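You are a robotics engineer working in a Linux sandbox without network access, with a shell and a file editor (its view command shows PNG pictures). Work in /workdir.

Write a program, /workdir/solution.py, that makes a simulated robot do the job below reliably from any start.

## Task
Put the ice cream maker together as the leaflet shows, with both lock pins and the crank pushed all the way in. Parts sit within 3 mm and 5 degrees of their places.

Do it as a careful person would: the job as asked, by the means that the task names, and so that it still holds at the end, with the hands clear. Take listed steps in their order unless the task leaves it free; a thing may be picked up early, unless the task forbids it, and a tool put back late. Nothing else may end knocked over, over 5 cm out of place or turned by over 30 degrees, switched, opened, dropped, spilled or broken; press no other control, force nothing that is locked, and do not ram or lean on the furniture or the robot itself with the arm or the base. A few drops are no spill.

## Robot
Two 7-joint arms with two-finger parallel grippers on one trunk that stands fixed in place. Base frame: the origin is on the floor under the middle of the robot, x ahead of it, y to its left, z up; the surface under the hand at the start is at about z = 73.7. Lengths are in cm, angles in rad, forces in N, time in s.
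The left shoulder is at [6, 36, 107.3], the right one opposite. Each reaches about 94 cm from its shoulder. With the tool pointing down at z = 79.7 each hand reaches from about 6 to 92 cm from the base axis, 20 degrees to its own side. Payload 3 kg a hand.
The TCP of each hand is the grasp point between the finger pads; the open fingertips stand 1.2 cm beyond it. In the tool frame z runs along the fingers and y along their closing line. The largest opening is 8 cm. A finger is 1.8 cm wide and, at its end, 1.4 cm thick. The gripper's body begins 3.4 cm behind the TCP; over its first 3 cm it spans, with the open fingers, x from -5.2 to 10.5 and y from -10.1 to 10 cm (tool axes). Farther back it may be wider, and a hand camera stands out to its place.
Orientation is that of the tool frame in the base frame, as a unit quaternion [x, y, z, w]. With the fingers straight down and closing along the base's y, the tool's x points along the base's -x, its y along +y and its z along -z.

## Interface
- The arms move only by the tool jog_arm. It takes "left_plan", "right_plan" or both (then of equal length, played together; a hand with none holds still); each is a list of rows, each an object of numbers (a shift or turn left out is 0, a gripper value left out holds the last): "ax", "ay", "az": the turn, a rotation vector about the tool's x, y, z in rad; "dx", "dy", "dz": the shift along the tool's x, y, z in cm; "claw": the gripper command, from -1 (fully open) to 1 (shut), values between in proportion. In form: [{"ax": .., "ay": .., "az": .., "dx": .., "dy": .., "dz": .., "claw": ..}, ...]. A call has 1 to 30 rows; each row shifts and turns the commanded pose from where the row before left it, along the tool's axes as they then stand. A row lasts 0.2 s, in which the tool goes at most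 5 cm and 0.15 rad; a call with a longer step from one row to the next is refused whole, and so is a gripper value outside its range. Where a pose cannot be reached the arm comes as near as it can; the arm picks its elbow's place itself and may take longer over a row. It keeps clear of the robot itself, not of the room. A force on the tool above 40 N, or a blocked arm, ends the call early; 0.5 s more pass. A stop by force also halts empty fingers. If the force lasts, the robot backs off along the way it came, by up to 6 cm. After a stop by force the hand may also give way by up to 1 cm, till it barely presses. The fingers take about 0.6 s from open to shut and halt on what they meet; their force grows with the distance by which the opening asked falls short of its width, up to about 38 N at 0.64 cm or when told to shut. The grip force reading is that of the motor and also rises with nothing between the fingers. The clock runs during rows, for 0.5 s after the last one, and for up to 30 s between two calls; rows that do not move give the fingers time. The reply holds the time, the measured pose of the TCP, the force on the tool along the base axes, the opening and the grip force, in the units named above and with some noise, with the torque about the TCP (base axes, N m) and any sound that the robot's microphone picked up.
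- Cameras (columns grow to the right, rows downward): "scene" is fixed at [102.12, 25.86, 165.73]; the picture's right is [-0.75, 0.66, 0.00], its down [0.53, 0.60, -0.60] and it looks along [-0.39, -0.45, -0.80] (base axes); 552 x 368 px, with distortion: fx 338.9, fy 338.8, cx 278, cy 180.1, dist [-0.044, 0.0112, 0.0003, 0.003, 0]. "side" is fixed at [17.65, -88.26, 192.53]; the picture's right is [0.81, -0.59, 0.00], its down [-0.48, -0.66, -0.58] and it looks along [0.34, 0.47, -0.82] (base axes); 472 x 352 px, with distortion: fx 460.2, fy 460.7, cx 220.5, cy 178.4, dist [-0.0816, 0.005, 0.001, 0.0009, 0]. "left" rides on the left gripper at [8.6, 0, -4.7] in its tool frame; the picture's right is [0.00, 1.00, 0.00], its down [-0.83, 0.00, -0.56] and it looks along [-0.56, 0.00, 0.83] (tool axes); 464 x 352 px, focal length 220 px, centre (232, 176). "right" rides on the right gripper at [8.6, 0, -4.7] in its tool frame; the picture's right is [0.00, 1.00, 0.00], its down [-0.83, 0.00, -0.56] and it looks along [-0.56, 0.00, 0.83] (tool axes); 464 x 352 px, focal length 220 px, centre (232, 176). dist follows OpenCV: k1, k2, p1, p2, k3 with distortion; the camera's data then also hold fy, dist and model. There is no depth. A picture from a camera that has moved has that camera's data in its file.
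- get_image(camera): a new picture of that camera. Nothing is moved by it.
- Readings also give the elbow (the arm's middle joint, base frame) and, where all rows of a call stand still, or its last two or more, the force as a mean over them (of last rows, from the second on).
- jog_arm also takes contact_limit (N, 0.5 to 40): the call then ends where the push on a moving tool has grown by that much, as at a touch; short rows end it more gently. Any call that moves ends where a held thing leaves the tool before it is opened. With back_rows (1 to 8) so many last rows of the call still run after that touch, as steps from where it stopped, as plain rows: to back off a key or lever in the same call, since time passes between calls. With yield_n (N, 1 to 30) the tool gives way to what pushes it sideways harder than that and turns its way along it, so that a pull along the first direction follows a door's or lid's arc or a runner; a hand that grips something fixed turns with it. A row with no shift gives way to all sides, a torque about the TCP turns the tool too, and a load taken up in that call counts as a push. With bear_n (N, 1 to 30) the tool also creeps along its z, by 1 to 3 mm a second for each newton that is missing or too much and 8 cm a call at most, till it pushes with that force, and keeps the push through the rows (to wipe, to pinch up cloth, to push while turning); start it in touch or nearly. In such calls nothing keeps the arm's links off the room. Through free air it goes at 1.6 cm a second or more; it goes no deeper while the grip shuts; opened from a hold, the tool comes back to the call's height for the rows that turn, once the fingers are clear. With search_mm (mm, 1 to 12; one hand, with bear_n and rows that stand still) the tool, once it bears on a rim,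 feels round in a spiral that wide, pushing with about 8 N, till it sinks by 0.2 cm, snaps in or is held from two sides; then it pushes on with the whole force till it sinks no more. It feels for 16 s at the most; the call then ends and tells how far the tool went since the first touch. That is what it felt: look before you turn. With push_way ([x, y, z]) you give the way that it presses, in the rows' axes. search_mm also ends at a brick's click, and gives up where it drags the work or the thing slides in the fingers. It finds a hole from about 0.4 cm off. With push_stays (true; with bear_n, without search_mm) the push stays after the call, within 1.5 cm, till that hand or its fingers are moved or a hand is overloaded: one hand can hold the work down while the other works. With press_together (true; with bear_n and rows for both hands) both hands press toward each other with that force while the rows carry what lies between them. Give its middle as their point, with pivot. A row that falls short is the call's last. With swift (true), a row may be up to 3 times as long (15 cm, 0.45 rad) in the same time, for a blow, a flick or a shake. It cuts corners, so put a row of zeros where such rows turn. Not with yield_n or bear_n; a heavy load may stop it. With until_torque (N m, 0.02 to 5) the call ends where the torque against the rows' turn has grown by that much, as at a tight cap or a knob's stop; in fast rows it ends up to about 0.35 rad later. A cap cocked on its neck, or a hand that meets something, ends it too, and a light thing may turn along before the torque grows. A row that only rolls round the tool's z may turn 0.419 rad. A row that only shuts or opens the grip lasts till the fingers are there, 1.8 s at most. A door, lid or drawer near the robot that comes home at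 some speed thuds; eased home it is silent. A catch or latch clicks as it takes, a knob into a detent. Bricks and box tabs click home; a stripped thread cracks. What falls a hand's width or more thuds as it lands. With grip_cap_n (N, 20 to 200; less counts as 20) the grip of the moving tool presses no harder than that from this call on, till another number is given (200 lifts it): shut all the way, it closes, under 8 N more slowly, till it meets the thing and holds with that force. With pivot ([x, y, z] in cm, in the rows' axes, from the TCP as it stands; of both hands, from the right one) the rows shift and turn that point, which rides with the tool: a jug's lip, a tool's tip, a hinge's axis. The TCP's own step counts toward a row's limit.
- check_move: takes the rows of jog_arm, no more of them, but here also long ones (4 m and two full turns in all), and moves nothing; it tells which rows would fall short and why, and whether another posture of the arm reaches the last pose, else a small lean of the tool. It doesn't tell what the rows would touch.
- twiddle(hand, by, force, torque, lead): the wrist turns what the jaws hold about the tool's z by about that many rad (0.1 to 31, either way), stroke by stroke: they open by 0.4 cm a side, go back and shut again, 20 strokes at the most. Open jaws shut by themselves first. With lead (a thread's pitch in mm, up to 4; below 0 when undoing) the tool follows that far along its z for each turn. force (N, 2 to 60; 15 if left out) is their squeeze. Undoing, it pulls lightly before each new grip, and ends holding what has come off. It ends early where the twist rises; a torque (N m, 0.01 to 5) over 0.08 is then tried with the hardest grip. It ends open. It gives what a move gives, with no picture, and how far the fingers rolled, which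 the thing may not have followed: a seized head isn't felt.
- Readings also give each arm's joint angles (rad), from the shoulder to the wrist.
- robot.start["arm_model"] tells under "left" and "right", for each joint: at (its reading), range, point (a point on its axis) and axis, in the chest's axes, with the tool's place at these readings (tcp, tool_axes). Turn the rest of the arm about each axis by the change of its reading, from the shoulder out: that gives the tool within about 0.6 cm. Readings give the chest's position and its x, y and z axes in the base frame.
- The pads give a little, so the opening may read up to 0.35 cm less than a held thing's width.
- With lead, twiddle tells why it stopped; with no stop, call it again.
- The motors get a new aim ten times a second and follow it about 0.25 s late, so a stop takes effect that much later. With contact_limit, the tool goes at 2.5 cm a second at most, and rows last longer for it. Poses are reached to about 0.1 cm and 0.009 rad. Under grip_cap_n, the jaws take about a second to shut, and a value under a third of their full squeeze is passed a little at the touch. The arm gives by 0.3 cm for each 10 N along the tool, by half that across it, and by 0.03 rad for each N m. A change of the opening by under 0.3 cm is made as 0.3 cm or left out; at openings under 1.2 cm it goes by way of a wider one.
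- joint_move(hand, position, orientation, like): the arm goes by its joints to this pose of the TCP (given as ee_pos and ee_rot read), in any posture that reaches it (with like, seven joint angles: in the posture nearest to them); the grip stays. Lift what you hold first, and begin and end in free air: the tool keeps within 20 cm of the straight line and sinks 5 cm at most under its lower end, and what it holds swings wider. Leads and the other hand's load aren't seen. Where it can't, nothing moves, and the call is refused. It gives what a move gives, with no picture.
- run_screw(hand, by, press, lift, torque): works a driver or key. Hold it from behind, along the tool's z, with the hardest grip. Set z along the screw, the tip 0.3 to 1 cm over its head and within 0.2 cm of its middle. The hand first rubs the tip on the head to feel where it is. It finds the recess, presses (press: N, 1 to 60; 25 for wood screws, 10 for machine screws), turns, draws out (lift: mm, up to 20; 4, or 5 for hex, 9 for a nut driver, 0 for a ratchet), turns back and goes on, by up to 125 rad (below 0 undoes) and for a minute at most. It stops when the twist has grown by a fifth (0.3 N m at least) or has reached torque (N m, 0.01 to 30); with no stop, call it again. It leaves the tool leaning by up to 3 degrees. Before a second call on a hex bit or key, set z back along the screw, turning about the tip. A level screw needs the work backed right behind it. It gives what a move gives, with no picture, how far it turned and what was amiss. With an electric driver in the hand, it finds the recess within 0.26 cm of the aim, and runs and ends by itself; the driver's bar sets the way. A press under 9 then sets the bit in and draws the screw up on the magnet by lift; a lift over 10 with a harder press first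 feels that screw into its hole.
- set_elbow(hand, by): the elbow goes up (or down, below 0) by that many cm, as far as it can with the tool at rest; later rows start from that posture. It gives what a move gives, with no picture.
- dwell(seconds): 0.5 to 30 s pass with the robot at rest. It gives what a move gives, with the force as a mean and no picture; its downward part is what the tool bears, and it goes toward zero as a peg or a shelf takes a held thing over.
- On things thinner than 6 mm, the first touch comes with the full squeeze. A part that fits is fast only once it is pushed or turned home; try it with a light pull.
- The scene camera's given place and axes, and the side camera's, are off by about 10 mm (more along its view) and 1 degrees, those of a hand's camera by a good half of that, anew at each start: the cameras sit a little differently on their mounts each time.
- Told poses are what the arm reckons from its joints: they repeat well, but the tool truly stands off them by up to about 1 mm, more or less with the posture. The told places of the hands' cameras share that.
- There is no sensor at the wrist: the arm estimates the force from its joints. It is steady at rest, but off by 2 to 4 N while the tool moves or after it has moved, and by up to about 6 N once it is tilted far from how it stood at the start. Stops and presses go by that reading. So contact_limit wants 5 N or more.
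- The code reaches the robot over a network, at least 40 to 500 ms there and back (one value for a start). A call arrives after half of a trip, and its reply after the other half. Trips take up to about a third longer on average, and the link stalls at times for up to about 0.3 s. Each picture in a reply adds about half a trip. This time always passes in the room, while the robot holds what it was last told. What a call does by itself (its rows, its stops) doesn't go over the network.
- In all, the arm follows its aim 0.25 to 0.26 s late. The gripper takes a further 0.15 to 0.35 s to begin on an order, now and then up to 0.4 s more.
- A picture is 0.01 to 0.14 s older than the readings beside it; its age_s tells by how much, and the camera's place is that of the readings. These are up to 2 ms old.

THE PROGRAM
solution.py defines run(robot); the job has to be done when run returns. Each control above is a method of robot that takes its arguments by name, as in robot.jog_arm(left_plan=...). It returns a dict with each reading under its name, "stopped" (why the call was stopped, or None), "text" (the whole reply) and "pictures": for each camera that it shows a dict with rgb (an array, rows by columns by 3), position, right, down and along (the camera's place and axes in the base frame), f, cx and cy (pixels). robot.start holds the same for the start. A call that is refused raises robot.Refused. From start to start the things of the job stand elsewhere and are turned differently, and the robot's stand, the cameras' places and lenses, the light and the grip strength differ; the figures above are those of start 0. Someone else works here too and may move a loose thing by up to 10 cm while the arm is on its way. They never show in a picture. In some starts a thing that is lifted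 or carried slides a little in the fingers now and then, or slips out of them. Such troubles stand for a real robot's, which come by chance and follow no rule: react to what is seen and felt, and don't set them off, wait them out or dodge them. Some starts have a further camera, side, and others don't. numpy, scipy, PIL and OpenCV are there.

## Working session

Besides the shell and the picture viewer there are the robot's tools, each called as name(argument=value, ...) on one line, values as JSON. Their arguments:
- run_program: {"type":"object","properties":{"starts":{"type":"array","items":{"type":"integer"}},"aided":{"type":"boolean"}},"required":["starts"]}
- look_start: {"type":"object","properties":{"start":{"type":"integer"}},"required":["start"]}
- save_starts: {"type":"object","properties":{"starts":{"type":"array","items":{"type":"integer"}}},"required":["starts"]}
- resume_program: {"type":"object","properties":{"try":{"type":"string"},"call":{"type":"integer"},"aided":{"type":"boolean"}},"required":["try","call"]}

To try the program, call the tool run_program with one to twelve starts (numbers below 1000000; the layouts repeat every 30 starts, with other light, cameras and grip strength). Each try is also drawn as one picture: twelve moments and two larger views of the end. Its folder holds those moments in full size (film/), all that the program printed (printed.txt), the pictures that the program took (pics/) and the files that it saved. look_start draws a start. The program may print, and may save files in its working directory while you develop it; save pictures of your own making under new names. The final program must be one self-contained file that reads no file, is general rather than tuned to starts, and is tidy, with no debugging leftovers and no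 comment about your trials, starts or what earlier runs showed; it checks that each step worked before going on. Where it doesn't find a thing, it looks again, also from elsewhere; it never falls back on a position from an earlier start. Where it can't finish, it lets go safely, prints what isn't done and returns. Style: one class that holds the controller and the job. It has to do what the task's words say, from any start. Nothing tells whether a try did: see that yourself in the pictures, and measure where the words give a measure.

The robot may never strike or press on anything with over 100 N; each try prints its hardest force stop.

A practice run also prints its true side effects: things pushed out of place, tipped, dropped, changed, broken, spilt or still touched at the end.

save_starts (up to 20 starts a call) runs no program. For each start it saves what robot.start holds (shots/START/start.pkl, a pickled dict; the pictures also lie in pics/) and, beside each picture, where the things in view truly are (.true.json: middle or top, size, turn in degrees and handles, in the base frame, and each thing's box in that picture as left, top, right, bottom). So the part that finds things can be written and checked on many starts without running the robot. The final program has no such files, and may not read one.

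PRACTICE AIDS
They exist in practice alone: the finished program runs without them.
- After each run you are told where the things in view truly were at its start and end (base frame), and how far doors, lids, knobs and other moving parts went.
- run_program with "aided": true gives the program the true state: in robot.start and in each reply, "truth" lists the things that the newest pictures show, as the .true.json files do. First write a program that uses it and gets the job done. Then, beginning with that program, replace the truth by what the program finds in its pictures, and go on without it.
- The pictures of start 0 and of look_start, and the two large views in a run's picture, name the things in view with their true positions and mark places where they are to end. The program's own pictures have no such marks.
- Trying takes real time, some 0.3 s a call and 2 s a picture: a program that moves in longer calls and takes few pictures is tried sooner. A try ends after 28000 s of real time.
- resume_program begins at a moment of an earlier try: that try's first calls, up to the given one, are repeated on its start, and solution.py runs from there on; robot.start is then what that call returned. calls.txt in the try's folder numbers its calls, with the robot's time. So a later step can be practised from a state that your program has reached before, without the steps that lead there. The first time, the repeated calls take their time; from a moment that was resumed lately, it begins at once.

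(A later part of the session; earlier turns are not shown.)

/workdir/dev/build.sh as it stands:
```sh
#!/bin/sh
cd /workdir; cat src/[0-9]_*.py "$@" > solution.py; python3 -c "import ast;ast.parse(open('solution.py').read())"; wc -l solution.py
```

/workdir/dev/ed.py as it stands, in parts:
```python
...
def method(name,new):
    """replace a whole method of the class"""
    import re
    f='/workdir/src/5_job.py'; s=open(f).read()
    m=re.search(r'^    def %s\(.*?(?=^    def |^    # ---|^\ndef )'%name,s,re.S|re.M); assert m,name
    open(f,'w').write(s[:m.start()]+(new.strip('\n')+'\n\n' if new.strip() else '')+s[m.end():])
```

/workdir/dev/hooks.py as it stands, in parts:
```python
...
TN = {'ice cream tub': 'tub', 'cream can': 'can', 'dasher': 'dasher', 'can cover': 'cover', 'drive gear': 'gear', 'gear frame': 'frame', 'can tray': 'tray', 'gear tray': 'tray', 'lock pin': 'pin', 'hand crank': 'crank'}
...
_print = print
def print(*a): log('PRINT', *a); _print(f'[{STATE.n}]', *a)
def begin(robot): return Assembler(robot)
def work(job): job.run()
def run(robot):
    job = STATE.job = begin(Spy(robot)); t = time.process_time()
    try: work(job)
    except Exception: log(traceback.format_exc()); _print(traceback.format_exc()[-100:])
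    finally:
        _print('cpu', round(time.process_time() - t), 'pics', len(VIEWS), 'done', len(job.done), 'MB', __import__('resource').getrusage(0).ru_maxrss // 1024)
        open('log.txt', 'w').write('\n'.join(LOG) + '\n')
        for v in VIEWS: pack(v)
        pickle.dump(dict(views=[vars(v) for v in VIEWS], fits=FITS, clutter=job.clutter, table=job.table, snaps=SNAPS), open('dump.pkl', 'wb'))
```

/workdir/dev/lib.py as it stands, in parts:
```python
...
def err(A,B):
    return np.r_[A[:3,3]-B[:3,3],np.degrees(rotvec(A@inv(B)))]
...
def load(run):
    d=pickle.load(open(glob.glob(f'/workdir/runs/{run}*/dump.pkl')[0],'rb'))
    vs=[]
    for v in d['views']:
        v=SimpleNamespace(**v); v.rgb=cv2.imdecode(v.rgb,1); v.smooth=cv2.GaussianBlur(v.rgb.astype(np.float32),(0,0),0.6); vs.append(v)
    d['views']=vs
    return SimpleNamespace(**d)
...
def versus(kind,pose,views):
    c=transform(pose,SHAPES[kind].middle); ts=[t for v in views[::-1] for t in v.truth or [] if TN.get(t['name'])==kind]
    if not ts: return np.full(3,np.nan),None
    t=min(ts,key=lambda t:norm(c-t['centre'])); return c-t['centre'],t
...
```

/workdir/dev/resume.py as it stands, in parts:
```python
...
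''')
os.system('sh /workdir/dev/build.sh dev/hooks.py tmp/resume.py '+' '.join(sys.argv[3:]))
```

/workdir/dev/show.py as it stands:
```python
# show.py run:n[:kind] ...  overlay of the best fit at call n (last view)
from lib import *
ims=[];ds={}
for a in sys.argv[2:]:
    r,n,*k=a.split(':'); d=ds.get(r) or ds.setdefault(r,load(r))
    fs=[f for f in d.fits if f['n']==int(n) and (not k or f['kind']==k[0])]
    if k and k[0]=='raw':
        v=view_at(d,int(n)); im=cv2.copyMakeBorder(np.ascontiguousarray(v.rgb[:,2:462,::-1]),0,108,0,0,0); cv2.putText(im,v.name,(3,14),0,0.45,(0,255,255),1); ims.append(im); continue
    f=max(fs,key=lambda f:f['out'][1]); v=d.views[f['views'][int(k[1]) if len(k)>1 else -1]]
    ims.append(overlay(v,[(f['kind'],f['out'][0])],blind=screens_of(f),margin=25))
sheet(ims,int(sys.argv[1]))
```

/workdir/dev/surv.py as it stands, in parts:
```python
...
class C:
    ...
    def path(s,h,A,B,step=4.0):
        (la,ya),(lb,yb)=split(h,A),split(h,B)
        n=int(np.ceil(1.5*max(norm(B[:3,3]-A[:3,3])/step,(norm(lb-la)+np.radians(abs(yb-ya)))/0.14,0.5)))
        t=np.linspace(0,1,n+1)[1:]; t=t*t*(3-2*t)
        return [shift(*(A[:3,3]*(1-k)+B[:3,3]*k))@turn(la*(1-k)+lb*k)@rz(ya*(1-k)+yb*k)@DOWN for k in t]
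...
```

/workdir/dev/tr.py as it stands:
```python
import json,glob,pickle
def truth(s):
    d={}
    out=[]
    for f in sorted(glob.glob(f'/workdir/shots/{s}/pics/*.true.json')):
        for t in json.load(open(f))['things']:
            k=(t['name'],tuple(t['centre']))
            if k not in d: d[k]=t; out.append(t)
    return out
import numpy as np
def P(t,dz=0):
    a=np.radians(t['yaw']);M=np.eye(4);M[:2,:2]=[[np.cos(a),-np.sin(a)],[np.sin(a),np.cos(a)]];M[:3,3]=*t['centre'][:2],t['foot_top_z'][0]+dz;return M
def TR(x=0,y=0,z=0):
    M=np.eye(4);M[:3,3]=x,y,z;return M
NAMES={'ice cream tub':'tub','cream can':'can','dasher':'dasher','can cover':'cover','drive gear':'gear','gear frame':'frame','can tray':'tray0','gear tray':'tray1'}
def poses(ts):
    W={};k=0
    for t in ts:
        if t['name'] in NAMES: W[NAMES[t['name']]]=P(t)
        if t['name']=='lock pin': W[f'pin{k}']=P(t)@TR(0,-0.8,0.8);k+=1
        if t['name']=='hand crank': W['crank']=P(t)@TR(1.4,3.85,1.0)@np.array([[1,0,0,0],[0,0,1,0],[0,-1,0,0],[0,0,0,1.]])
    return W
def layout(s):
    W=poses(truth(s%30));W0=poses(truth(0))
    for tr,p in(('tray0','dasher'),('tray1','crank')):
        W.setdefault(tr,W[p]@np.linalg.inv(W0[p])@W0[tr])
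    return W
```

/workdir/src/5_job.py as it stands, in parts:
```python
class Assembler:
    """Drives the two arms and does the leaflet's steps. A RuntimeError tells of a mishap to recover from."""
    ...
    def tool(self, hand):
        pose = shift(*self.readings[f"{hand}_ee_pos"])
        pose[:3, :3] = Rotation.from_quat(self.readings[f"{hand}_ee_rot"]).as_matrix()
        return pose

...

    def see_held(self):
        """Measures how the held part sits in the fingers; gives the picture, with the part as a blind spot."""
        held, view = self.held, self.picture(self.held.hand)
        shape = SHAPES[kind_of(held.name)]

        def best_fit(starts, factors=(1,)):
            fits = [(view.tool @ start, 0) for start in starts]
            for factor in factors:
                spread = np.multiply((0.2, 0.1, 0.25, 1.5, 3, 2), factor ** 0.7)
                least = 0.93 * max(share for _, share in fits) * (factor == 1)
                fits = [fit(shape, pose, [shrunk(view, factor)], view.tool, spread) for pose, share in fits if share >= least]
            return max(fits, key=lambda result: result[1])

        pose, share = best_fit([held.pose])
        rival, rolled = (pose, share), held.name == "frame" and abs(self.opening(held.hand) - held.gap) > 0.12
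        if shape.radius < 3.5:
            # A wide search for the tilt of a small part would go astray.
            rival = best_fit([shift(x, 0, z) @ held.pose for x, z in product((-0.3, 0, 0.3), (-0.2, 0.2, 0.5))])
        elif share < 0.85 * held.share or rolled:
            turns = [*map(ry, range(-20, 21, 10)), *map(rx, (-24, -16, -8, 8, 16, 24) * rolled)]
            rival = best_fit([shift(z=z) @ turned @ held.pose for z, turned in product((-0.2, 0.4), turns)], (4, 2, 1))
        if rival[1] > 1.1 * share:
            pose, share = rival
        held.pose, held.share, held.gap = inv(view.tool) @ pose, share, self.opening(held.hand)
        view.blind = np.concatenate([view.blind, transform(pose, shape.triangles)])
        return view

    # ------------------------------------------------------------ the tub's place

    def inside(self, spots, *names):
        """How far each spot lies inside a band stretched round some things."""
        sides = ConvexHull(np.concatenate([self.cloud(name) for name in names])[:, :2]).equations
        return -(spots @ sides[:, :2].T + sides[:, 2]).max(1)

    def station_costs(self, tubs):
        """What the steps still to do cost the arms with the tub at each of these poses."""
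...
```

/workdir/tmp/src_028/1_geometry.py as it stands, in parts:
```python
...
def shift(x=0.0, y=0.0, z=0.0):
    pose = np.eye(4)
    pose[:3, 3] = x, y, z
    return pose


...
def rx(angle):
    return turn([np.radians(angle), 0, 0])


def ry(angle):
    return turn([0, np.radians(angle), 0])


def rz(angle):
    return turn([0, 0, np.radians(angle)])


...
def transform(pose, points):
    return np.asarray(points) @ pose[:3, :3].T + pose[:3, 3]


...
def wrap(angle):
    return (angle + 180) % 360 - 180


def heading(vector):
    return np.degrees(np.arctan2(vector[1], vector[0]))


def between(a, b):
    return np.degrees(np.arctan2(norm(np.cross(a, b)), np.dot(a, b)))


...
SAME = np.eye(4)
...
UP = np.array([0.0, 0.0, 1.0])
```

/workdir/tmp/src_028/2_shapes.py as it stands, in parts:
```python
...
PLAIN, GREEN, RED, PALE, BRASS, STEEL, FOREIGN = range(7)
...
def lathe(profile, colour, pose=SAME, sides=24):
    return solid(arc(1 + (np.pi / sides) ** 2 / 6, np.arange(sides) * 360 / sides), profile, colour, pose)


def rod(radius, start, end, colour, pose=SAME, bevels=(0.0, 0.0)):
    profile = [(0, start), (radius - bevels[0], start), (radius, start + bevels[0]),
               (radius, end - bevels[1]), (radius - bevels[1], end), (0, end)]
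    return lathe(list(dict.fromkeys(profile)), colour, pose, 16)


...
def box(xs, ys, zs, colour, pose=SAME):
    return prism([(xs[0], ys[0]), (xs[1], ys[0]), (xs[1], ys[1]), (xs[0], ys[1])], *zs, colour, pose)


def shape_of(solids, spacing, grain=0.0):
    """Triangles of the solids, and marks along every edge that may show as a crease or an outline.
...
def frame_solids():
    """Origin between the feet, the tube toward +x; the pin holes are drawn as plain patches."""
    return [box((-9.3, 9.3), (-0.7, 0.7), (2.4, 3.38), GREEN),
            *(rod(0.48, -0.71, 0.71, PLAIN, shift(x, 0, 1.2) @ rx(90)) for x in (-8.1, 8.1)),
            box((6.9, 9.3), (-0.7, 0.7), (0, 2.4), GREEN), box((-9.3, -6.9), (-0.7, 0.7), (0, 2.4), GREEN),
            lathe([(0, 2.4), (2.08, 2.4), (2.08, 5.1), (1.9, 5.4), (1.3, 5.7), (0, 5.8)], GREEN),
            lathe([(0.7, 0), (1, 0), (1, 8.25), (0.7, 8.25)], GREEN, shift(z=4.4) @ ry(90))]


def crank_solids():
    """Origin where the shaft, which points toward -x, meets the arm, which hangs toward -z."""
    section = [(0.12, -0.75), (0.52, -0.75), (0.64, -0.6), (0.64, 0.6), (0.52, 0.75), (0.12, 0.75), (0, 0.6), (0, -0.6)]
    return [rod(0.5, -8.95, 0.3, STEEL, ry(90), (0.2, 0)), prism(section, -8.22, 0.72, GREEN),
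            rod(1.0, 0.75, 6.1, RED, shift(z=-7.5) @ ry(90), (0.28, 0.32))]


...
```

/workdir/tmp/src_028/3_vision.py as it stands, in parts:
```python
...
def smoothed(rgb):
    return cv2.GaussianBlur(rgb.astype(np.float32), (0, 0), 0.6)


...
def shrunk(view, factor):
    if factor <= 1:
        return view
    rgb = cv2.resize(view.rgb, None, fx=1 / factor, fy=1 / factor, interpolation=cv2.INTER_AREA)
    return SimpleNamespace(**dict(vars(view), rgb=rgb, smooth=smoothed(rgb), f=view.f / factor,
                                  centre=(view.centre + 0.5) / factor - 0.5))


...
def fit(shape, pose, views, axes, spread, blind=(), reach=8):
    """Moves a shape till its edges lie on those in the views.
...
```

View /workdir/tmp/a.png

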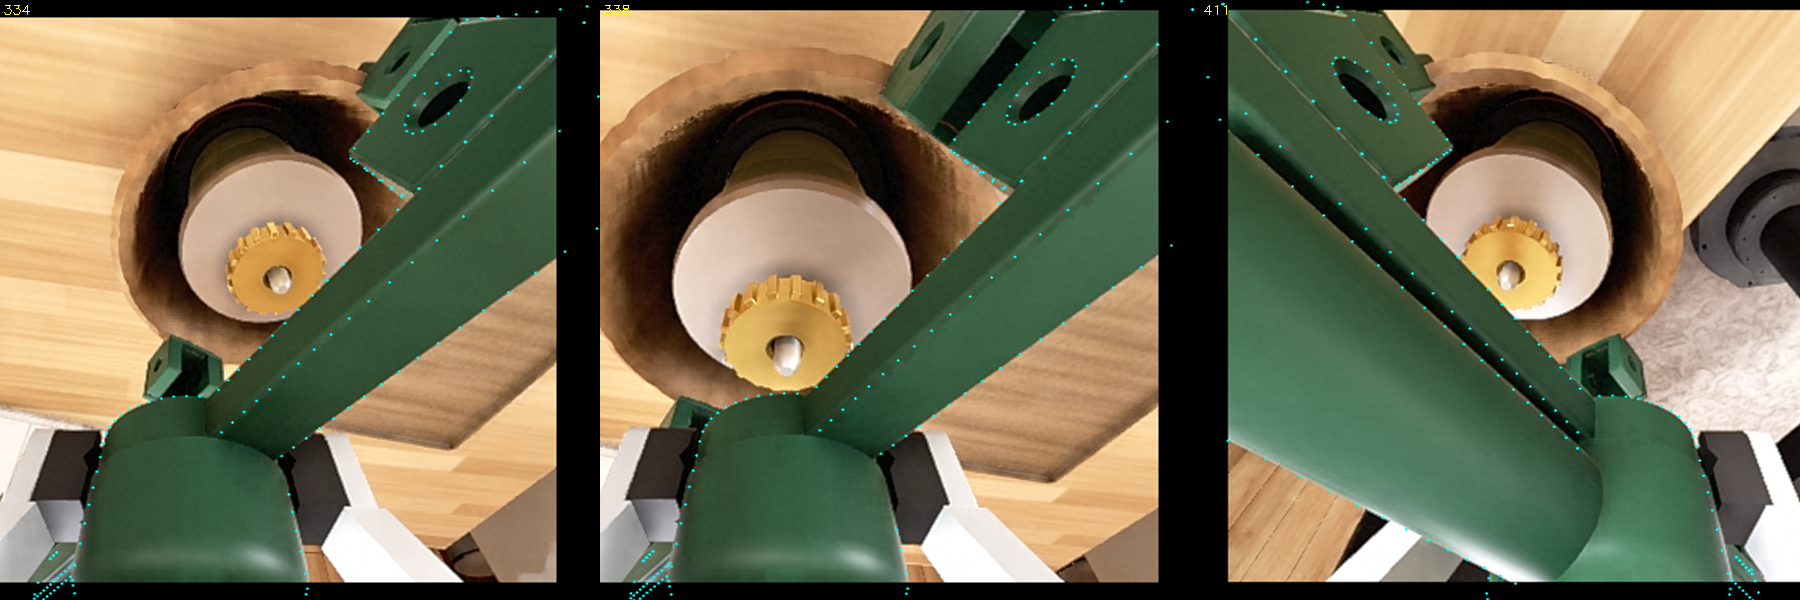

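```bash
cd /workdir/dev; cat > dims3.py <<'E'
from lib import *
S=pickle.load(open('/workdir/tmp/held.pkl','rb')); D=[]
for seq in S:
    s=seq[0]
    if s['kind']!='frame' or not 4.05<s['w']<4.15 or norm(inv(s['start'])[:2,3])>0.5: continue
    v=s['view']; v.smooth=smoothed(v.rgb); D.append([shrunk(v,1.5),s['start'],s['run']])
D=D[-22:]; print(len(D))
P=dict(hw=0.7,z0=2.4,z1=3.38,xi=6.9,xo=9.3,rs=1.9,zs=3.4,rd=2.08,zd=5.1,rt=1.0,zt=4.4,lt=8.25,rh=0.37,xh=8.1,zh=1.2,fw=0.7,zf=0.0,zb=2.4,r2=1.9)
def make(P):
    p=SimpleNamespace(**P)
    return shape_of([box((-p.xo, p.xo), (-p.hw, p.hw), (p.z0, p.z1), GREEN),*(rod(p.rh, -p.fw-.01, p.fw+.01, PLAIN, shift(x, 0, p.zh) @ rx(90)) for x in (-p.xh, p.xh)),
            box((p.xi, p.xo), (-p.fw, p.fw), (p.zf, p.z0), GREEN), box((-p.xo, -p.xi), (-p.fw, p.fw), (p.zf, p.z0), GREEN),
            lathe([(0, p.zb),(p.rs,p.zb),(p.rs,p.zs), (p.rd, p.zs), (p.rd, p.zd), (p.r2, 5.4), (1.3, 5.7), (0, 5.8)], GREEN),
            lathe([(0.7, 0), (p.rt, 0), (p.rt, p.lt), (0.7, p.lt)], GREEN, shift(z=p.zt) @ ry(90))],0.35)
def score(P,full=False):
    sh=make(P); r=[fit(sh,v.tool@st,[v],v.tool,(0.2,0.1,0.25,1,1,1),reach=6) for v,st,_ in D]
    if full: return np.array([np.r_[err(inv(v.tool@st)@p,SAME),s] for (p,s),(v,st,_) in zip(r,D)])
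    return np.mean([s for _,s in r])
E=score(P,True); print(E.mean(0),E.std(0))
for it in range(2):
    for k in P:
        d=0.07 if it==0 else 0.04
        s=[score(P|{k:P[k]+x}) for x in (-d,0,d)]
        den=2*s[1]-s[0]-s[2]; st=np.clip((s[2]-s[0])/2/max(den,1e-3),-1,1)*d
        if max(s[0],s[2])>s[1]-0.002 and abs(s[2]-s[0])>0.003: P[k]=round(P[k]+st,3)
    E=score(P,True); print(P,E.mean(0),E.std(0),flush=True)
E
time python3 dims3.py | sed 's/np.float64//g'
```

```text
22
[-0.03 -0.04  0.02  0.07  0.17  0.19  0.57] [0.11 0.07 0.1  0.63 0.49 0.39 0.11]
{'hw': 0.7, 'z0': (2.436), 'z1': (3.412), 'xi': 6.9, 'xo': (9.273), 'rs': (1.97), 'zs': (3.347), 'rd': 2.08, 'zd': 5.1, 'rt': 1.0, 'zt': 4.4, 'lt': (8.229), 'rh': (0.3), 'xh': (8.134), 'zh': (1.248), 'fw': 0.7, 'zf': (0.027), 'zb': 2.4, 'r2': 1.9} [-0.02 -0.03  0.05  0.07  0.12  0.11  0.62] [0.09 0.06 0.09 0.62 0.52 0.44 0.12]
{'hw': 0.7, 'z0': (2.436), 'z1': (3.412), 'xi': 6.9, 'xo': (9.257), 'rs': (1.97), 'zs': (3.347), 'rd': 2.08, 'zd': 5.1, 'rt': 1.0, 'zt': 4.4, 'lt': (8.229), 'rh': (0.3), 'xh': (8.134), 'zh': (1.248), 'fw': 0.7, 'zf': (0.027), 'zb': 2.4, 'r2': (1.884)} [-0.01 -0.03  0.04  0.04  0.11  0.1   0.61] [0.09 0.06 0.08 0.67 0.51 0.4  0.12]
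real	0m49.962s
user	1m30.230s
sys	0m0.359s
```

```bash
cd /workdir; cat > tmp/e.py <<'E'
import sys,re; sys.path.insert(0,'dev')
from ed import *
s=open('src/2_shapes.py').read()
a=s.index('    return [box((-9.3, 9.3)'); b=s.index('def crank_solids')
s=s[:a]+'''    return [box((-9.27, 9.27), (-0.7, 0.7), (2.43, 3.41), GREEN),
            *(box((6.9, 9.27), (-0.7, 0.7), (0, 2.43), GREEN, rz(end)) for end in (0, 180)),
            *(rod(0.33, -0.71, 0.71, PLAIN, shift(x, 0, 1.22) @ rx(90)) for x in (-8.12, 8.12)),
            lathe([(0, 2.4), (1.97, 2.4), (1.97, 3.35), (2.08, 3.35), (2.08, 5.1), (1.9, 5.4), (1.3, 5.7), (0, 5.8)], GREEN),
            lathe([(0.7, 0), (1, 0), (1, 8.23), (0.7, 8.23)], GREEN, shift(z=4.4) @ ry(90))]


'''+s[b:]
open('src/2_shapes.py','w').write(s)
E
python3 tmp/e.py; cd dev; cat > fr5.py <<'E'
from lib import *
import inspect,textwrap
S=pickle.load(open('/workdir/tmp/held.pkl','rb'))
src=open('/workdir/src/5_job.py').read(); src=textwrap.dedent(src[src.index('    def see_held'):src.index("    # ------------------------------------------------------------ the tub's place")])
for sp in sys.argv[1:]:
    exec(src.replace('0.25, 1.5, 3, 2)',f'0.25, {sp})')); R={}
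    for seq in S:
        s=seq[0]
        if s['kind']!='frame' or not 4.05<s['w']<4.15 or norm(inv(s['start'])[:2,3])>0.5 or len(seq)<4 or s['run']+str(s['n'])=='028_start232226': continue
        g=inv(s['start']); key=(round(abs(np.degrees(np.arcsin(g[0,1])))),'+' if g[0,0]>0 else '-')
        j=Assembler.__new__(Assembler); j.held=SimpleNamespace(name='frame',hand='left',pose=s['start'],share=0.6,gap=4.1)
        for x in seq[:4]:
            v=SimpleNamespace(**vars(x['view'])); v.smooth=smoothed(v.rgb); j.picture=lambda h:v; j.opening=lambda h:x['w']
            see_held(j); p=v.tool@j.held.pose
        e,tt=versus('frame',p,[v]); R.setdefault(key,[]).append([wrap(heading(p[:,0])-tt['yaw']),abs(between(p[:3,2],UP)-tt['tilt']),norm(e)])
    print(sp,'rms',np.sqrt((np.concatenate(list(R.values()))**2).mean(0)))
    for k,r in sorted(R.items()): print('   ',k,len(r),np.sqrt((np.array(r)**2).mean(0)))
E
python3 fr5.py 1.5,3,2 1,3,1 0.6,3,0.5
```

```text
1.5,3,2 rms [0.42 0.84 0.13]
    (0, '-') 2 [0.51 0.18 0.27]
    (20, '-') 1 [1.05 0.13 0.1 ]
    (25, '+') 18 [0.4  0.94 0.12]
    (25, '-') 5 [0.33 0.91 0.14]
    (32, '+') 3 [0.33 0.8  0.11]
    (32, '-') 2 [0.27 0.13 0.05]
1,3,1 rms [0.43 0.83 0.12]
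    (0, '-') 2 [0.23 0.48 0.13]
    (20, '-') 1 [1.1 0.2 0.1]
    (25, '+') 18 [0.41 0.92 0.11]
    (25, '-') 5 [0.39 0.86 0.14]
    (32, '+') 3 [0.35 0.81 0.11]
    (32, '-') 2 [0.39 0.32 0.06]
0.6,3,0.5 rms [0.46 0.88 0.13]
    (0, '-') 2 [0.34 0.67 0.27]
    (20, '-') 1 [1.27 0.49 0.09]
    (25, '+') 18 [0.43 1.03 0.12]
    (25, '-') 5 [0.37 0.62 0.15]
    (32, '+') 3 [0.3  0.73 0.1 ]
    (32, '-') 2 [0.49 0.52 0.06]
```

```bash
cd /workdir; ls runs/032_start240; python3 - <<'E'
s=open('dev/hooks.py').read()
s=s.replace("def begin(robot):","""def verdict(robot):
    ts = robot.get_image(camera='scene').get('truth')
    if not ts: return
    tub = next(t for t in ts if t['name'] == 'ice cream tub'); T = inv(shift(*tub['centre']) @ rz(tub['yaw']))
    _print('END ' + '; '.join(f"{TN[t['name']][:3]} {transform(T, t['centre']).round(1)} {t['tilt']}" for t in ts if TN.get(t['name'], 'tub') not in ('tub', 'tray')).replace('  ', ' ').replace('[ ', '['))
def begin(robot):""").replace("    try: work(job)\n","    try: work(job); verdict(robot)\n")
open('dev/hooks.py','w').write(s)
E
sh dev/build.sh dev/hooks.py
```

```text
calls.txt
dump.pkl
film
film.png
log.txt
pics
printed.txt
solution.py
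1540 solution.py
```

run_program(starts=[249,250,251,252,253,254,255,256], aided=true)

```text
start 249: the program ran to its end; ended at 932 s after 446 calls; force stops 0; side effects: none; picture: runs/033_start249/film.png
truly, at the start (base frame, cm): ice cream tub middle [78.0, 4.8, 81.3], turned 100.0 degrees; cream can middle [69.8, 37.3, 79.7], turned 108.0 degrees; dasher middle [71.6, 26.7, 81.4], turned -85.0 degrees; can cover middle [83.4, 42.6, 75.5], turned -9.0 degrees; drive gear middle [86.0, 28.1, 74.9], turned -85.0 degrees; gear frame middle [84.8, -25.0, 77.2], turned -75.0 degrees; lock pin middle [65.9, -21.2, 75.1], turned -75.0 degrees; lock pin middle [67.5, -27.0, 75.1], turned -75.0 degrees; hand crank middle [73.4, -30.4, 75.3], turned -75.0 degrees; gear tray middle [76.6, -27.2, 74.4], turned -75.0 degrees; can tray middle [78.4, 33.9, 75.1], turned -85.0 degrees
truly, at the end (base frame, cm): ice cream tub middle [65.2, 3.5, 81.3], turned -60.0 degrees; cream can middle [65.3, 3.4, 80.3], turned 81.0 degrees; dasher middle [65.2, 3.4, 82.4], turned -150.0 degrees; can cover middle [65.2, 3.4, 86.1], turned -126.0 degrees; drive gear middle [65.1, 3.5, 88.0], turned 155.0 degrees; gear frame middle [65.2, 3.6, 89.4], turned -60.0 degrees; lock pin middle [68.4, -4.0, 87.7], turned -61.0 degrees; lock pin middle [60.3, 10.1, 87.7], turned -60.0 degrees; hand crank middle [69.8, -4.7, 87.0], turned -60.0 degrees
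END can [0.1 0. -1. ] 0; das [0.1 -0.  1.1] 0; cov [0.1 -0.  4.8] 0; gea [-0.1 -0.1 6.7] 0; fra [-0.1 0.1 8.1] 0; pin [8.1 -1.  6.4] 16; pin [-8.2 -0.9 6.4] 12; cra [9.4 -0.1 5.7] 88
cpu 173 pics 116 done 8 MB 388

start 250: the program ran to its end; ended at 1097 s after 467 calls; force stops 0; side effects: none; picture: runs/033_start250/film.png
truly, at the start (base frame, cm): ice cream tub middle [79.3, 14.1, 82.4], turned 26.0 degrees; cream can middle [66.7, 47.5, 80.8], turned 8.0 degrees; dasher middle [67.7, 37.6, 82.5], turned -84.0 degrees; can cover middle [81.3, 48.9, 76.6], turned 142.0 degrees; drive gear middle [82.1, 39.2, 76.0], turned -84.0 degrees; gear frame middle [83.6, -18.9, 78.3], turned 107.0 degrees; lock pin middle [63.6, -13.0, 76.2], turned -78.0 degrees; lock pin middle [64.8, -18.8, 76.2], turned -78.0 degrees; hand crank middle [70.5, -22.6, 76.4], turned -78.0 degrees; gear tray middle [73.8, -19.5, 75.5], turned -78.0 degrees; can tray middle [74.4, 44.9, 76.2], turned -84.0 degrees
truly, at the end (base frame, cm): ice cream tub middle [64.1, 6.4, 82.4], turned -60.0 degrees; cream can middle [64.2, 6.5, 81.4], turned 10.0 degrees; dasher middle [64.1, 6.5, 83.5], turned -150.0 degrees; can cover middle [64.2, 6.5, 87.2], turned 23.0 degrees; drive gear middle [64.1, 6.5, 89.1], turned -173.0 degrees; gear frame middle [64.1, 6.5, 90.5], turned -60.0 degrees; lock pin middle [67.4, -1.0, 88.8], turned -61.0 degrees; lock pin middle [59.3, 13.0, 88.7], turned -59.0 degrees; hand crank middle [68.7, -1.7, 88.0], turned -60.0 degrees
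END can [-0.  0.1 -1. ] 0; das [-0.1 0.  1.1] 0; cov [-0.  0.1 4.8] 0; gea [-0.1 0.  6.7] 0; fra [-0.1 0.  8.1] 0; pin [8.1 -0.8 6.4] 18; pin [-8.1 -0.9 6.3] 14; cra [9.3 -0.1 5.6] 88
cpu 178 pics 122 done 8 MB 389

start 251: the program ran to its end; ended at 923 s after 454 calls; force stops 0; side effects: none; picture: runs/033_start251/film.png
truly, at the start (base frame, cm): ice cream tub middle [77.6, 18.4, 81.3], turned -144.0 degrees; cream can middle [59.2, 53.8, 79.7], turned -8.0 degrees; dasher middle [63.6, 40.7, 81.4], turned -79.0 degrees; can cover middle [76.7, 56.8, 75.6], turned 83.0 degrees; drive gear middle [77.9, 43.4, 74.9], turned -79.0 degrees; gear frame middle [90.1, -16.5, 77.0], turned 163.0 degrees; lock pin middle [65.7, -6.4, 75.1], turned -71.0 degrees; lock pin middle [67.6, -12.1, 75.1], turned -71.0 degrees; hand crank middle [73.8, -15.1, 75.3], turned -71.0 degrees; can tray middle [69.8, 48.5, 75.2], turned -79.0 degrees; gear tray middle [76.7, -11.7, 74.5], turned -71.0 degrees
truly, at the end (base frame, cm): ice cream tub middle [63.5, 13.6, 81.3], turned -52.0 degrees; cream can middle [63.4, 13.6, 80.3], turned -31.0 degrees; dasher middle [63.5, 13.6, 82.4], turned -142.0 degrees; can cover middle [63.5, 13.5, 86.2], turned 60.0 degrees; drive gear middle [63.5, 13.5, 88.0], turned -100.0 degrees; gear frame middle [63.5, 13.6, 89.4], turned -52.0 degrees; lock pin middle [67.8, 6.7, 87.7], turned -52.0 degrees; lock pin middle [57.7, 19.4, 87.7], turned -51.0 degrees; hand crank middle [69.3, 6.2, 87.0], turned -51.0 degrees
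END can [-0.1 -0.1 -1. ] 0; das [0. 0. 1.1] 0; cov [0.1 -0.1 4.9] 0; gea [0.1 -0.1 6.7] 0; fra [0. 0. 8.1] 0; pin [8.1 -0.9 6.4] 9; pin [-8.1 -1.  6.4] 26; cra [9.4 0. 5.7] 90
cpu 169 pics 120 done 8 MB 390

start 252: the program ran to its end; ended at 882 s after 417 calls; force stops 0; side effects: none; picture: runs/033_start252/film.png
truly, at the start (base frame, cm): ice cream tub middle [78.7, 9.9, 80.9], turned -104.0 degrees; cream can middle [61.0, 43.7, 79.3], turned 8.0 degrees; dasher middle [68.9, 31.7, 81.0], turned -68.0 degrees; can cover middle [75.0, 48.8, 75.1], turned -49.0 degrees; drive gear middle [82.4, 37.0, 74.5], turned -68.0 degrees; gear frame middle [85.9, -22.8, 76.8], turned -89.0 degrees; lock pin middle [68.5, -14.6, 74.7], turned -89.0 degrees; lock pin middle [68.6, -20.6, 74.7], turned -89.0 degrees; hand crank middle [73.6, -25.3, 74.9], turned -89.0 degrees; gear tray middle [77.4, -23.0, 74.0], turned -89.0 degrees; can tray middle [73.5, 40.5, 74.7], turned -68.0 degrees
truly, at the end (base frame, cm): ice cream tub middle [64.3, 6.8, 80.9], turned -41.0 degrees; cream can middle [64.3, 6.8, 79.9], turned -2.0 degrees; dasher middle [64.3, 6.8, 82.0], turned -131.0 degrees; can cover middle [64.4, 6.8, 85.7], turned -61.0 degrees; drive gear middle [64.3, 6.8, 87.6], turned -78.0 degrees; gear frame middle [64.3, 6.9, 89.0], turned -41.0 degrees; lock pin middle [69.8, 0.9, 87.3], turned -41.0 degrees; lock pin middle [57.5, 11.4, 87.3], turned -40.0 degrees; hand crank middle [71.4, 0.7, 86.6], turned -40.0 degrees
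END can [-0. 0. -1.] 0; das [-0.  0.  1.1] 0; cov [0.1 0.1 4.8] 0; gea [-0.  0.  6.7] 0; fra [-0.1 0.1 8.1] 0; pin [8. -0.8 6.4] 18; pin [-8.1 -1.  6.4] 14; cra [9.4 0.1 5.7] 89
cpu 160 pics 106 done 8 MB 394

start 253: the program ran to its end; ended at 840 s after 439 calls; force stops 0; side effects: none; picture: runs/033_start253/film.png
truly, at the start (base frame, cm): ice cream tub middle [79.6, -0.4, 81.1], turned -129.0 degrees; cream can middle [68.4, 38.3, 79.5], turned 117.0 degrees; dasher middle [70.2, 26.5, 81.2], turned -95.0 degrees; can cover middle [82.2, 36.9, 75.3], turned 117.0 degrees; drive gear middle [84.6, 25.2, 74.7], turned -95.0 degrees; gear frame middle [85.3, -40.9, 76.7], turned -84.0 degrees; lock pin middle [66.9, -23.3, 74.9], turned -89.0 degrees; lock pin middle [67.1, -29.2, 74.9], turned -89.0 degrees; hand crank middle [72.0, -34.0, 75.1], turned -89.0 degrees; can tray middle [78.2, 32.3, 74.9], turned -95.0 degrees; gear tray middle [75.8, -31.6, 74.2], turned -89.0 degrees
truly, at the end (base frame, cm): ice cream tub middle [67.4, 3.9, 81.1], turned -42.0 degrees; cream can middle [67.4, 3.9, 80.1], turned 134.0 degrees; dasher middle [67.4, 3.9, 82.2], turned -133.0 degrees; can cover middle [67.4, 3.9, 85.9], turned 14.0 degrees; drive gear middle [67.4, 3.8, 87.8], turned 162.0 degrees; gear frame middle [67.4, 3.9, 89.2], turned -42.0 degrees; lock pin middle [72.8, -2.2, 87.5], turned -43.0 degrees; lock pin middle [60.8, 8.7, 87.5], turned -42.0 degrees; hand crank middle [74.5, -2.4, 86.7], turned -42.0 degrees
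END can [-0. 0. -1.] 0; das [-0.  0.  1.1] 0; cov [-0.  0.  4.8] 0; gea [0.1 -0.1 6.7] 0; fra [-0.  0.  8.1] 0; pin [8.1 -0.9 6.4] 15; pin [-8.1 -0.8 6.4] 16; cra [9.5 0.1 5.6] 91
cpu 167 pics 112 done 8 MB 397

start 254: the program ran to its end; ended at 953 s after 410 calls; force stops 0; side effects: none; picture: runs/033_start254/film.png
truly, at the start (base frame, cm): ice cream tub middle [82.9, 0.3, 82.2], turned -121.0 degrees; cream can middle [72.1, 37.1, 80.6], turned -83.0 degrees; dasher middle [69.4, 23.6, 82.3], turned -96.0 degrees; can cover middle [85.1, 34.1, 76.4], turned -96.0 degrees; drive gear middle [83.9, 22.1, 75.8], turned -96.0 degrees; gear frame middle [78.0, -34.8, 78.1], turned -77.0 degrees; lock pin middle [62.8, -25.9, 76.0], turned -91.0 degrees; lock pin middle [62.8, -31.9, 76.0], turned -91.0 degrees; hand crank middle [67.6, -36.7, 76.2], turned -91.0 degrees; can tray middle [77.6, 29.3, 76.0], turned -96.0 degrees; gear tray middle [71.4, -34.5, 75.3], turned -91.0 degrees
truly, at the end (base frame, cm): ice cream tub middle [65.5, 4.7, 82.2], turned -42.0 degrees; cream can middle [65.5, 4.7, 81.2], turned -63.0 degrees; dasher middle [65.4, 4.7, 83.3], turned -133.0 degrees; can cover middle [65.4, 4.7, 87.0], turned 162.0 degrees; drive gear middle [65.3, 4.7, 88.9], turned -139.0 degrees; gear frame middle [65.4, 4.7, 90.3], turned -42.0 degrees; lock pin middle [58.8, 9.4, 88.6], turned -41.0 degrees; lock pin middle [70.9, -1.4, 88.6], turned -43.0 degrees; hand crank middle [72.4, -1.7, 87.9], turned -42.0 degrees
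END can [0. 0. -1.] 0; das [-0.1 -0.1 1.1] 0; cov [-0.1 -0.1 4.8] 0; gea [-0.1 -0.1 6.7] 0; fra [-0.1 -0.1 8.1] 0; pin [-8.1 -1.  6.4] 16; pin [8.1 -0.9 6.4] 16; cra [9.4 -0.1 5.7] 88
cpu 190 pics 108 done 8 MB 389

start 255: the program ran to its end; ended at 1006 s after 515 calls; force stops 0; side effects: none; picture: runs/033_start255/film.png
truly, at the start (base frame, cm): ice cream tub middle [80.6, 0.2, 82.6], turned 79.0 degrees; cream can middle [66.4, 35.1, 81.0], turned 5.0 degrees; dasher middle [64.7, 25.9, 82.7], turned -86.0 degrees; can cover middle [80.9, 38.0, 76.8], turned -54.0 degrees; drive gear middle [79.1, 27.0, 76.2], turned -86.0 degrees; gear frame middle [85.4, -33.9, 78.5], turned -87.0 degrees; lock pin middle [71.6, -19.1, 76.4], turned -101.0 degrees; lock pin middle [70.4, -25.0, 76.4], turned -101.0 degrees; hand crank middle [74.2, -30.6, 76.6], turned -101.0 degrees; can tray middle [71.7, 32.9, 76.4], turned -86.0 degrees; gear tray middle [78.5, -29.1, 75.7], turned -101.0 degrees
truly, at the end (base frame, cm): ice cream tub middle [64.5, 9.1, 82.6], turned -55.0 degrees; cream can middle [64.5, 9.1, 81.6], turned 44.0 degrees; dasher middle [64.6, 9.1, 83.7], turned -146.0 degrees; can cover middle [64.6, 9.2, 87.4], turned -165.0 degrees; drive gear middle [64.6, 9.1, 89.3], turned -153.0 degrees; gear frame middle [64.5, 9.2, 90.7], turned -55.0 degrees; lock pin middle [59.2, 15.3, 89.0], turned -54.0 degrees; lock pin middle [68.4, 2.0, 88.9], turned -56.0 degrees; hand crank middle [69.9, 1.4, 88.2], turned -55.0 degrees
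[286] pin 2: the pin 2 slipped out of the fingers
[338] pin 2: the pin 2 missed its hole
END can [-0. -0. -1.] 0; das [0.1 0.1 1.1] 0; cov [-0.  0.1 4.8] 0; gea [0.1 0.1 6.7] 0; fra [-0.1 0.1 8.1] 0; pin [-8.1 -0.8 6.4] 4; pin [8.1 -0.9 6.3] 17; cra [9.4 0. 5.6] 90
cpu 172 pics 133 done 8 MB 393

start 256: the program ran to its end; ended at 1558 s after 576 calls; force stops 0; side effects: none; picture: runs/033_start256/film.png
truly, at the start (base frame, cm): ice cream tub middle [77.0, 17.7, 81.6], turned -45.0 degrees; cream can middle [55.7, 51.8, 80.0], turned -75.0 degrees; dasher middle [58.3, 39.6, 81.7], turned -75.0 degrees; can cover middle [67.4, 55.9, 75.9], turned 21.0 degrees; drive gear middle [72.4, 43.2, 75.2], turned -75.0 degrees; gear frame middle [83.2, -23.1, 77.3], turned -103.0 degrees; lock pin middle [65.4, -6.2, 75.4], turned -85.0 degrees; lock pin middle [65.9, -12.2, 75.4], turned -85.0 degrees; hand crank middle [71.2, -16.5, 75.6], turned -85.0 degrees; can tray middle [64.0, 47.8, 75.5], turned -75.0 degrees; gear tray middle [74.8, -13.9, 74.8], turned -85.0 degrees
truly, at the end (base frame, cm): ice cream tub middle [58.3, 14.6, 81.6], turned 150.0 degrees; cream can middle [58.1, 14.6, 80.6], turned -71.0 degrees; dasher middle [58.2, 14.6, 82.7], turned -126.0 degrees; can cover middle [58.2, 14.6, 86.5], turned -42.0 degrees; drive gear middle [58.3, 14.5, 88.3], turned -74.0 degrees; gear frame middle [83.2, -23.1, 77.3], turned -103.0 degrees; lock pin middle [65.4, -6.2, 75.4], turned -85.0 degrees; lock pin middle [65.9, -12.2, 75.4], turned -85.0 degrees; hand crank middle [71.2, -16.5, 75.6], turned -85.0 degrees
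[79] can: the can slipped out of the fingers
[138] cover: the cover is no longer where it was
[253] frame: the frame is no longer where it was
[298] frame: the frame is no longer where it was
[343] frame: the frame is no longer where it was
[389] frame: the frame is no longer where it was
[434] frame: the frame is no longer where it was
[479] frame: the frame is no longer where it was
[524] frame: the frame is no longer where it was
[570] frame: the frame is no longer where it was
[570] Stopped: the frame could not be fitted. Not done: frame, pin 1, pin 2, crank
END can [0.2 0.1 -1. ] 0; das [0.1 0. 1.1] 0; cov [0.1 0. 4.9] 0; gea [-0.1 0.1 6.7] 0; fra [-40.4 20.2 -4.3] 2; pin [-16.5 14.5 -6.2] 0; pin [-20.  19.4 -6.2] 0; cra [-26.7 20.5 -6. ] 0
cpu 586 pics 212 done 4 MB 446
```

```bash
cd /workdir; grep -E "ATTEMPT|SLIDE|INSPECT|PRINT|SETDOWN|HANDOVER|grip |refit.*(tub|frame)" runs/033_start256/log.txt | cut -c1-150 | head -70
```

```text
[32]   refit ok tub n=6 v=14 share 0.36 moved 0.16 err [ 0.23  0.15 -0.15] yaw 179.3 tilt 0.0/0
[32]   refit ok frame n=6 v=14 share 0.35 moved 0.13 err [0.1  0.05 0.01] yaw 0.5 tilt 1.7/2
[32] ATTEMPT can t=72.7
[32] SLIDE [77.23 17.85] 134 -> [59.23 14.85] -40 [0.  1.1 0.  0.  0.  0.  0.7 0.4 0.4 1.3 0.  0.4 0.4 1.4 0.  0.4 0.4 0.6 0. ]
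[37]   refit ok tub n=1 v=1 share 0.42 moved 0.13 err [ 0.33  0.1  -0.2 ] yaw 179.6 tilt 0.0/0
[39]   refit ok tub n=1 v=1 share 0.34 moved 0.14 err [ 0.23  0.19 -0.18] yaw 179.6 tilt 0.0/0
[50]   refit FAIL tub n=1 v=2 share 0.22 moved 0.61 err [ 0.08  0.12 -0.05] yaw 171.2 tilt 0.0/0
[50]   refit ok tub n=6 v=2 share 0.42 moved 0.11 err [-0.01  0.02 -0.07] yaw 0.7 tilt 0.0/0
[54]   refit ok tub n=1 v=2 share 0.38 moved 0.06 err [ 0.01  0.06 -0.04] yaw -178.8 tilt 0.0/0
[59]   grip can left [-1.92 -3.33 10.1 ] lean [ 0. -0.  0.] roll 0 strain 0.0
[75]   refit ok tub n=1 v=2 share 0.36 moved 0.03 err [ 0.01  0.04 -0.01] yaw 179.4 tilt 0.0/0
[79] PRINT can: the can slipped out of the fingers
[87]   refit ok tub n=1 v=2 share 0.40 moved 0.05 err [-0.02  0.   -0.02] yaw 178.8 tilt 0.0/0
[87] ATTEMPT can t=219.2
[95] ATTEMPT dasher t=236.4
[100]   grip dasher left [ 0.  0. 13.] lean [-0. -0.  0.] roll 11 strain 0.0
[116]   refit ok tub n=1 v=2 share 0.45 moved 0.41 err [-0.22 -0.35 -0.08] yaw 179.9 tilt 0.0/0
[128]   refit ok tub n=1 v=2 share 0.37 moved 0.33 err [-0.05 -0.07 -0.09] yaw 177.7 tilt 0.0/0
[128] INSPECT dasher True [0.05 0.1  0.19] [-0.07  0.1   0.05]
[128] ATTEMPT cover t=307.4
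[133]   grip cover left [0.   0.   2.62] lean [ 0. -0.  0.] roll -33 strain 0.0
[138] PRINT cover: the cover is no longer where it was
[147]   refit ok tub n=1 v=2 share 0.40 moved 0.08 err [-0.02  0.   -0.08] yaw 177.9 tilt 0.0/0
[147] ATTEMPT cover t=348.2
[156]   grip cover left [0.   0.   2.62] lean [-0. -0.  0.] roll 0 strain 0.0
[174]   refit ok tub n=1 v=2 share 0.34 moved 0.06 err [-0.05 -0.03 -0.04] yaw 177.9 tilt 0.0/0
[186]   refit ok tub n=1 v=2 share 0.37 moved 0.04 err [-0.03 -0.01 -0.07] yaw 178.0 tilt 0.0/0
[186] INSPECT cover True [0.07 0.16 0.68] [-0.14 -0.    0.07]
[186] ATTEMPT gear t=419.6
[191]   grip gear left [0.  0.  1.4] lean [ 1. -1.  0.] roll 9 strain 0.0
[207]   refit ok tub n=1 v=2 share 0.33 moved 0.04 err [-0.03  0.02 -0.04] yaw 178.1 tilt 0.0/0
[220]   refit ok tub n=1 v=2 share 0.37 moved 0.02 err [-0.02  0.01 -0.06] yaw 177.9 tilt 0.0/0
[220] INSPECT gear True [0.12 0.03 0.07] [0.   0.03 0.12]
[220] ATTEMPT frame t=477.8
[225]   refit FAIL frame n=1 v=2 share 0.32 moved 0.09 err [ 0.1   0.04 -0.07] yaw 0.8 tilt 2.2/2
[225]   refit FAIL frame n=32 v=2 share 0.32 moved 0.11 err [ 0.11  0.04 -0.08] yaw 0.8 tilt 2.2/2
[243]   refit ok frame n=32 v=10 share 0.37 moved 0.18 err [ 0.11  0.05 -0.01] yaw 0.7 tilt 2.8/2
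[247]   refit ok frame n=1 v=2 share 0.31 moved 0.10 err [ 0.12  0.04 -0.1 ] yaw 1.1 tilt 2.0/2
[248]   grip frame right [0.  0.  3.4] lean [ 9. -8.  0.] roll -8 strain 1.3
[251]   refit ok frame n=1 v=1 share 0.39 moved 0.10 err [ 0.05  0.11 -0.12] yaw 0.7 tilt 1.9/2
[253]   refit FAIL frame n=1 v=1 share 0.26 moved 0.08 err [ 0.08  0.17 -0.12] yaw 0.3 tilt 2.0/2
[253] PRINT frame: the frame is no longer where it was
[262]   refit FAIL tub n=1 v=2 share 0.28 moved 0.18 err [-0.03  0.01 -0.24] yaw -179.2 tilt 0.0/0
[262]   refit ok tub n=6 v=2 share 0.32 moved 0.03 err [ 0.02  0.06 -0.11] yaw -0.5 tilt 0.0/0
[266]   refit ok tub n=1 v=2 share 0.26 moved 0.14 err [-0.04 -0.04 -0.18] yaw -179.1 tilt 0.0/0
[266] ATTEMPT frame t=618.0
[270]   refit FAIL frame n=1 v=2 share 0.32 moved 0.09 err [ 0.12  0.04 -0.1 ] yaw 0.8 tilt 2.2/2
[270]   refit FAIL frame n=32 v=2 share 0.32 moved 0.11 err [ 0.12  0.04 -0.1 ] yaw 0.7 tilt 2.0/2
[288]   refit ok frame n=32 v=10 share 0.37 moved 0.14 err [ 0.12  0.05 -0.03] yaw 0.7 tilt 2.5/2
[292]   refit ok frame n=1 v=2 share 0.31 moved 0.06 err [ 0.11  0.04 -0.08] yaw 0.9 tilt 2.0/2
[293]   grip frame right [0.  0.  3.4] lean [ 9. -8.  0.] roll -9 strain 1.3
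[296]   refit ok frame n=1 v=1 share 0.38 moved 0.08 err [ 0.06  0.1  -0.1 ] yaw 0.7 tilt 1.9/2
[298]   refit FAIL frame n=1 v=1 share 0.26 moved 0.03 err [ 0.05  0.09 -0.07] yaw -0.0 tilt 1.8/2
[298] PRINT frame: the frame is no longer where it was
[307]   refit FAIL tub n=1 v=2 share 0.27 moved 0.06 err [-0.02 -0.04 -0.12] yaw -179.4 tilt 0.0/0
[307]   refit ok tub n=6 v=2 share 0.32 moved 0.12 err [ 0.02  0.02 -0.03] yaw -0.5 tilt 0.0/0
[311]   refit ok tub n=1 v=2 share 0.26 moved 0.04 err [-0.01  0.04 -0.  ] yaw 179.6 tilt 0.0/0
[311] ATTEMPT frame t=754.3
[315]   refit FAIL frame n=1 v=2 share 0.31 moved 0.08 err [ 0.1   0.03 -0.07] yaw 0.7 tilt 2.2/2
[315]   refit FAIL frame n=32 v=2 share 0.30 moved 0.11 err [ 0.12  0.03 -0.07] yaw 0.3 tilt 2.0/2
[333]   refit ok frame n=32 v=10 share 0.36 moved 0.16 err [ 0.14  0.04 -0.06] yaw 0.4 tilt 2.5/2
[337]   refit ok frame n=1 v=2 share 0.30 moved 0.09 err [ 0.17  0.03 -0.08] yaw -0.4 tilt 2.2/2
[338]   grip frame right [0.  0.  3.4] lean [ 8. -9.  0.] roll -10 strain 1.2
[341]   refit ok frame n=1 v=1 share 0.36 moved 0.13 err [ 0.06  0.08 -0.09] yaw 0.7 tilt 2.1/2
[343]   refit FAIL frame n=1 v=1 share 0.26 moved 0.05 err [ 0.07  0.06 -0.05] yaw 0.2 tilt 2.4/2
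[343] PRINT frame: the frame is no longer where it was
[352]   refit FAIL tub n=1 v=2 share 0.27 moved 0.20 err [-0.03 -0.02 -0.19] yaw -179.2 tilt 0.0/0
[352]   refit ok tub n=6 v=2 share 0.31 moved 0.11 err [ 0.01  0.04 -0.06] yaw -0.5 tilt 0.0/0
[356]   refit ok tub n=1 v=2 share 0.25 moved 0.06 err [-0.01  0.04 -0.  ] yaw 179.5 tilt 0.0/0
[356] ATTEMPT frame t=891.5
```

```bash
cd /workdir/dev; python3 show.py 4 033_start256:8:raw 033_start256:10:raw 033_start256:12:raw 033_start256:14:raw 033_start256:28:raw 033_start256:30:raw 033_start256:225:raw 033_start256:253:raw
```

```text
(no output)
```

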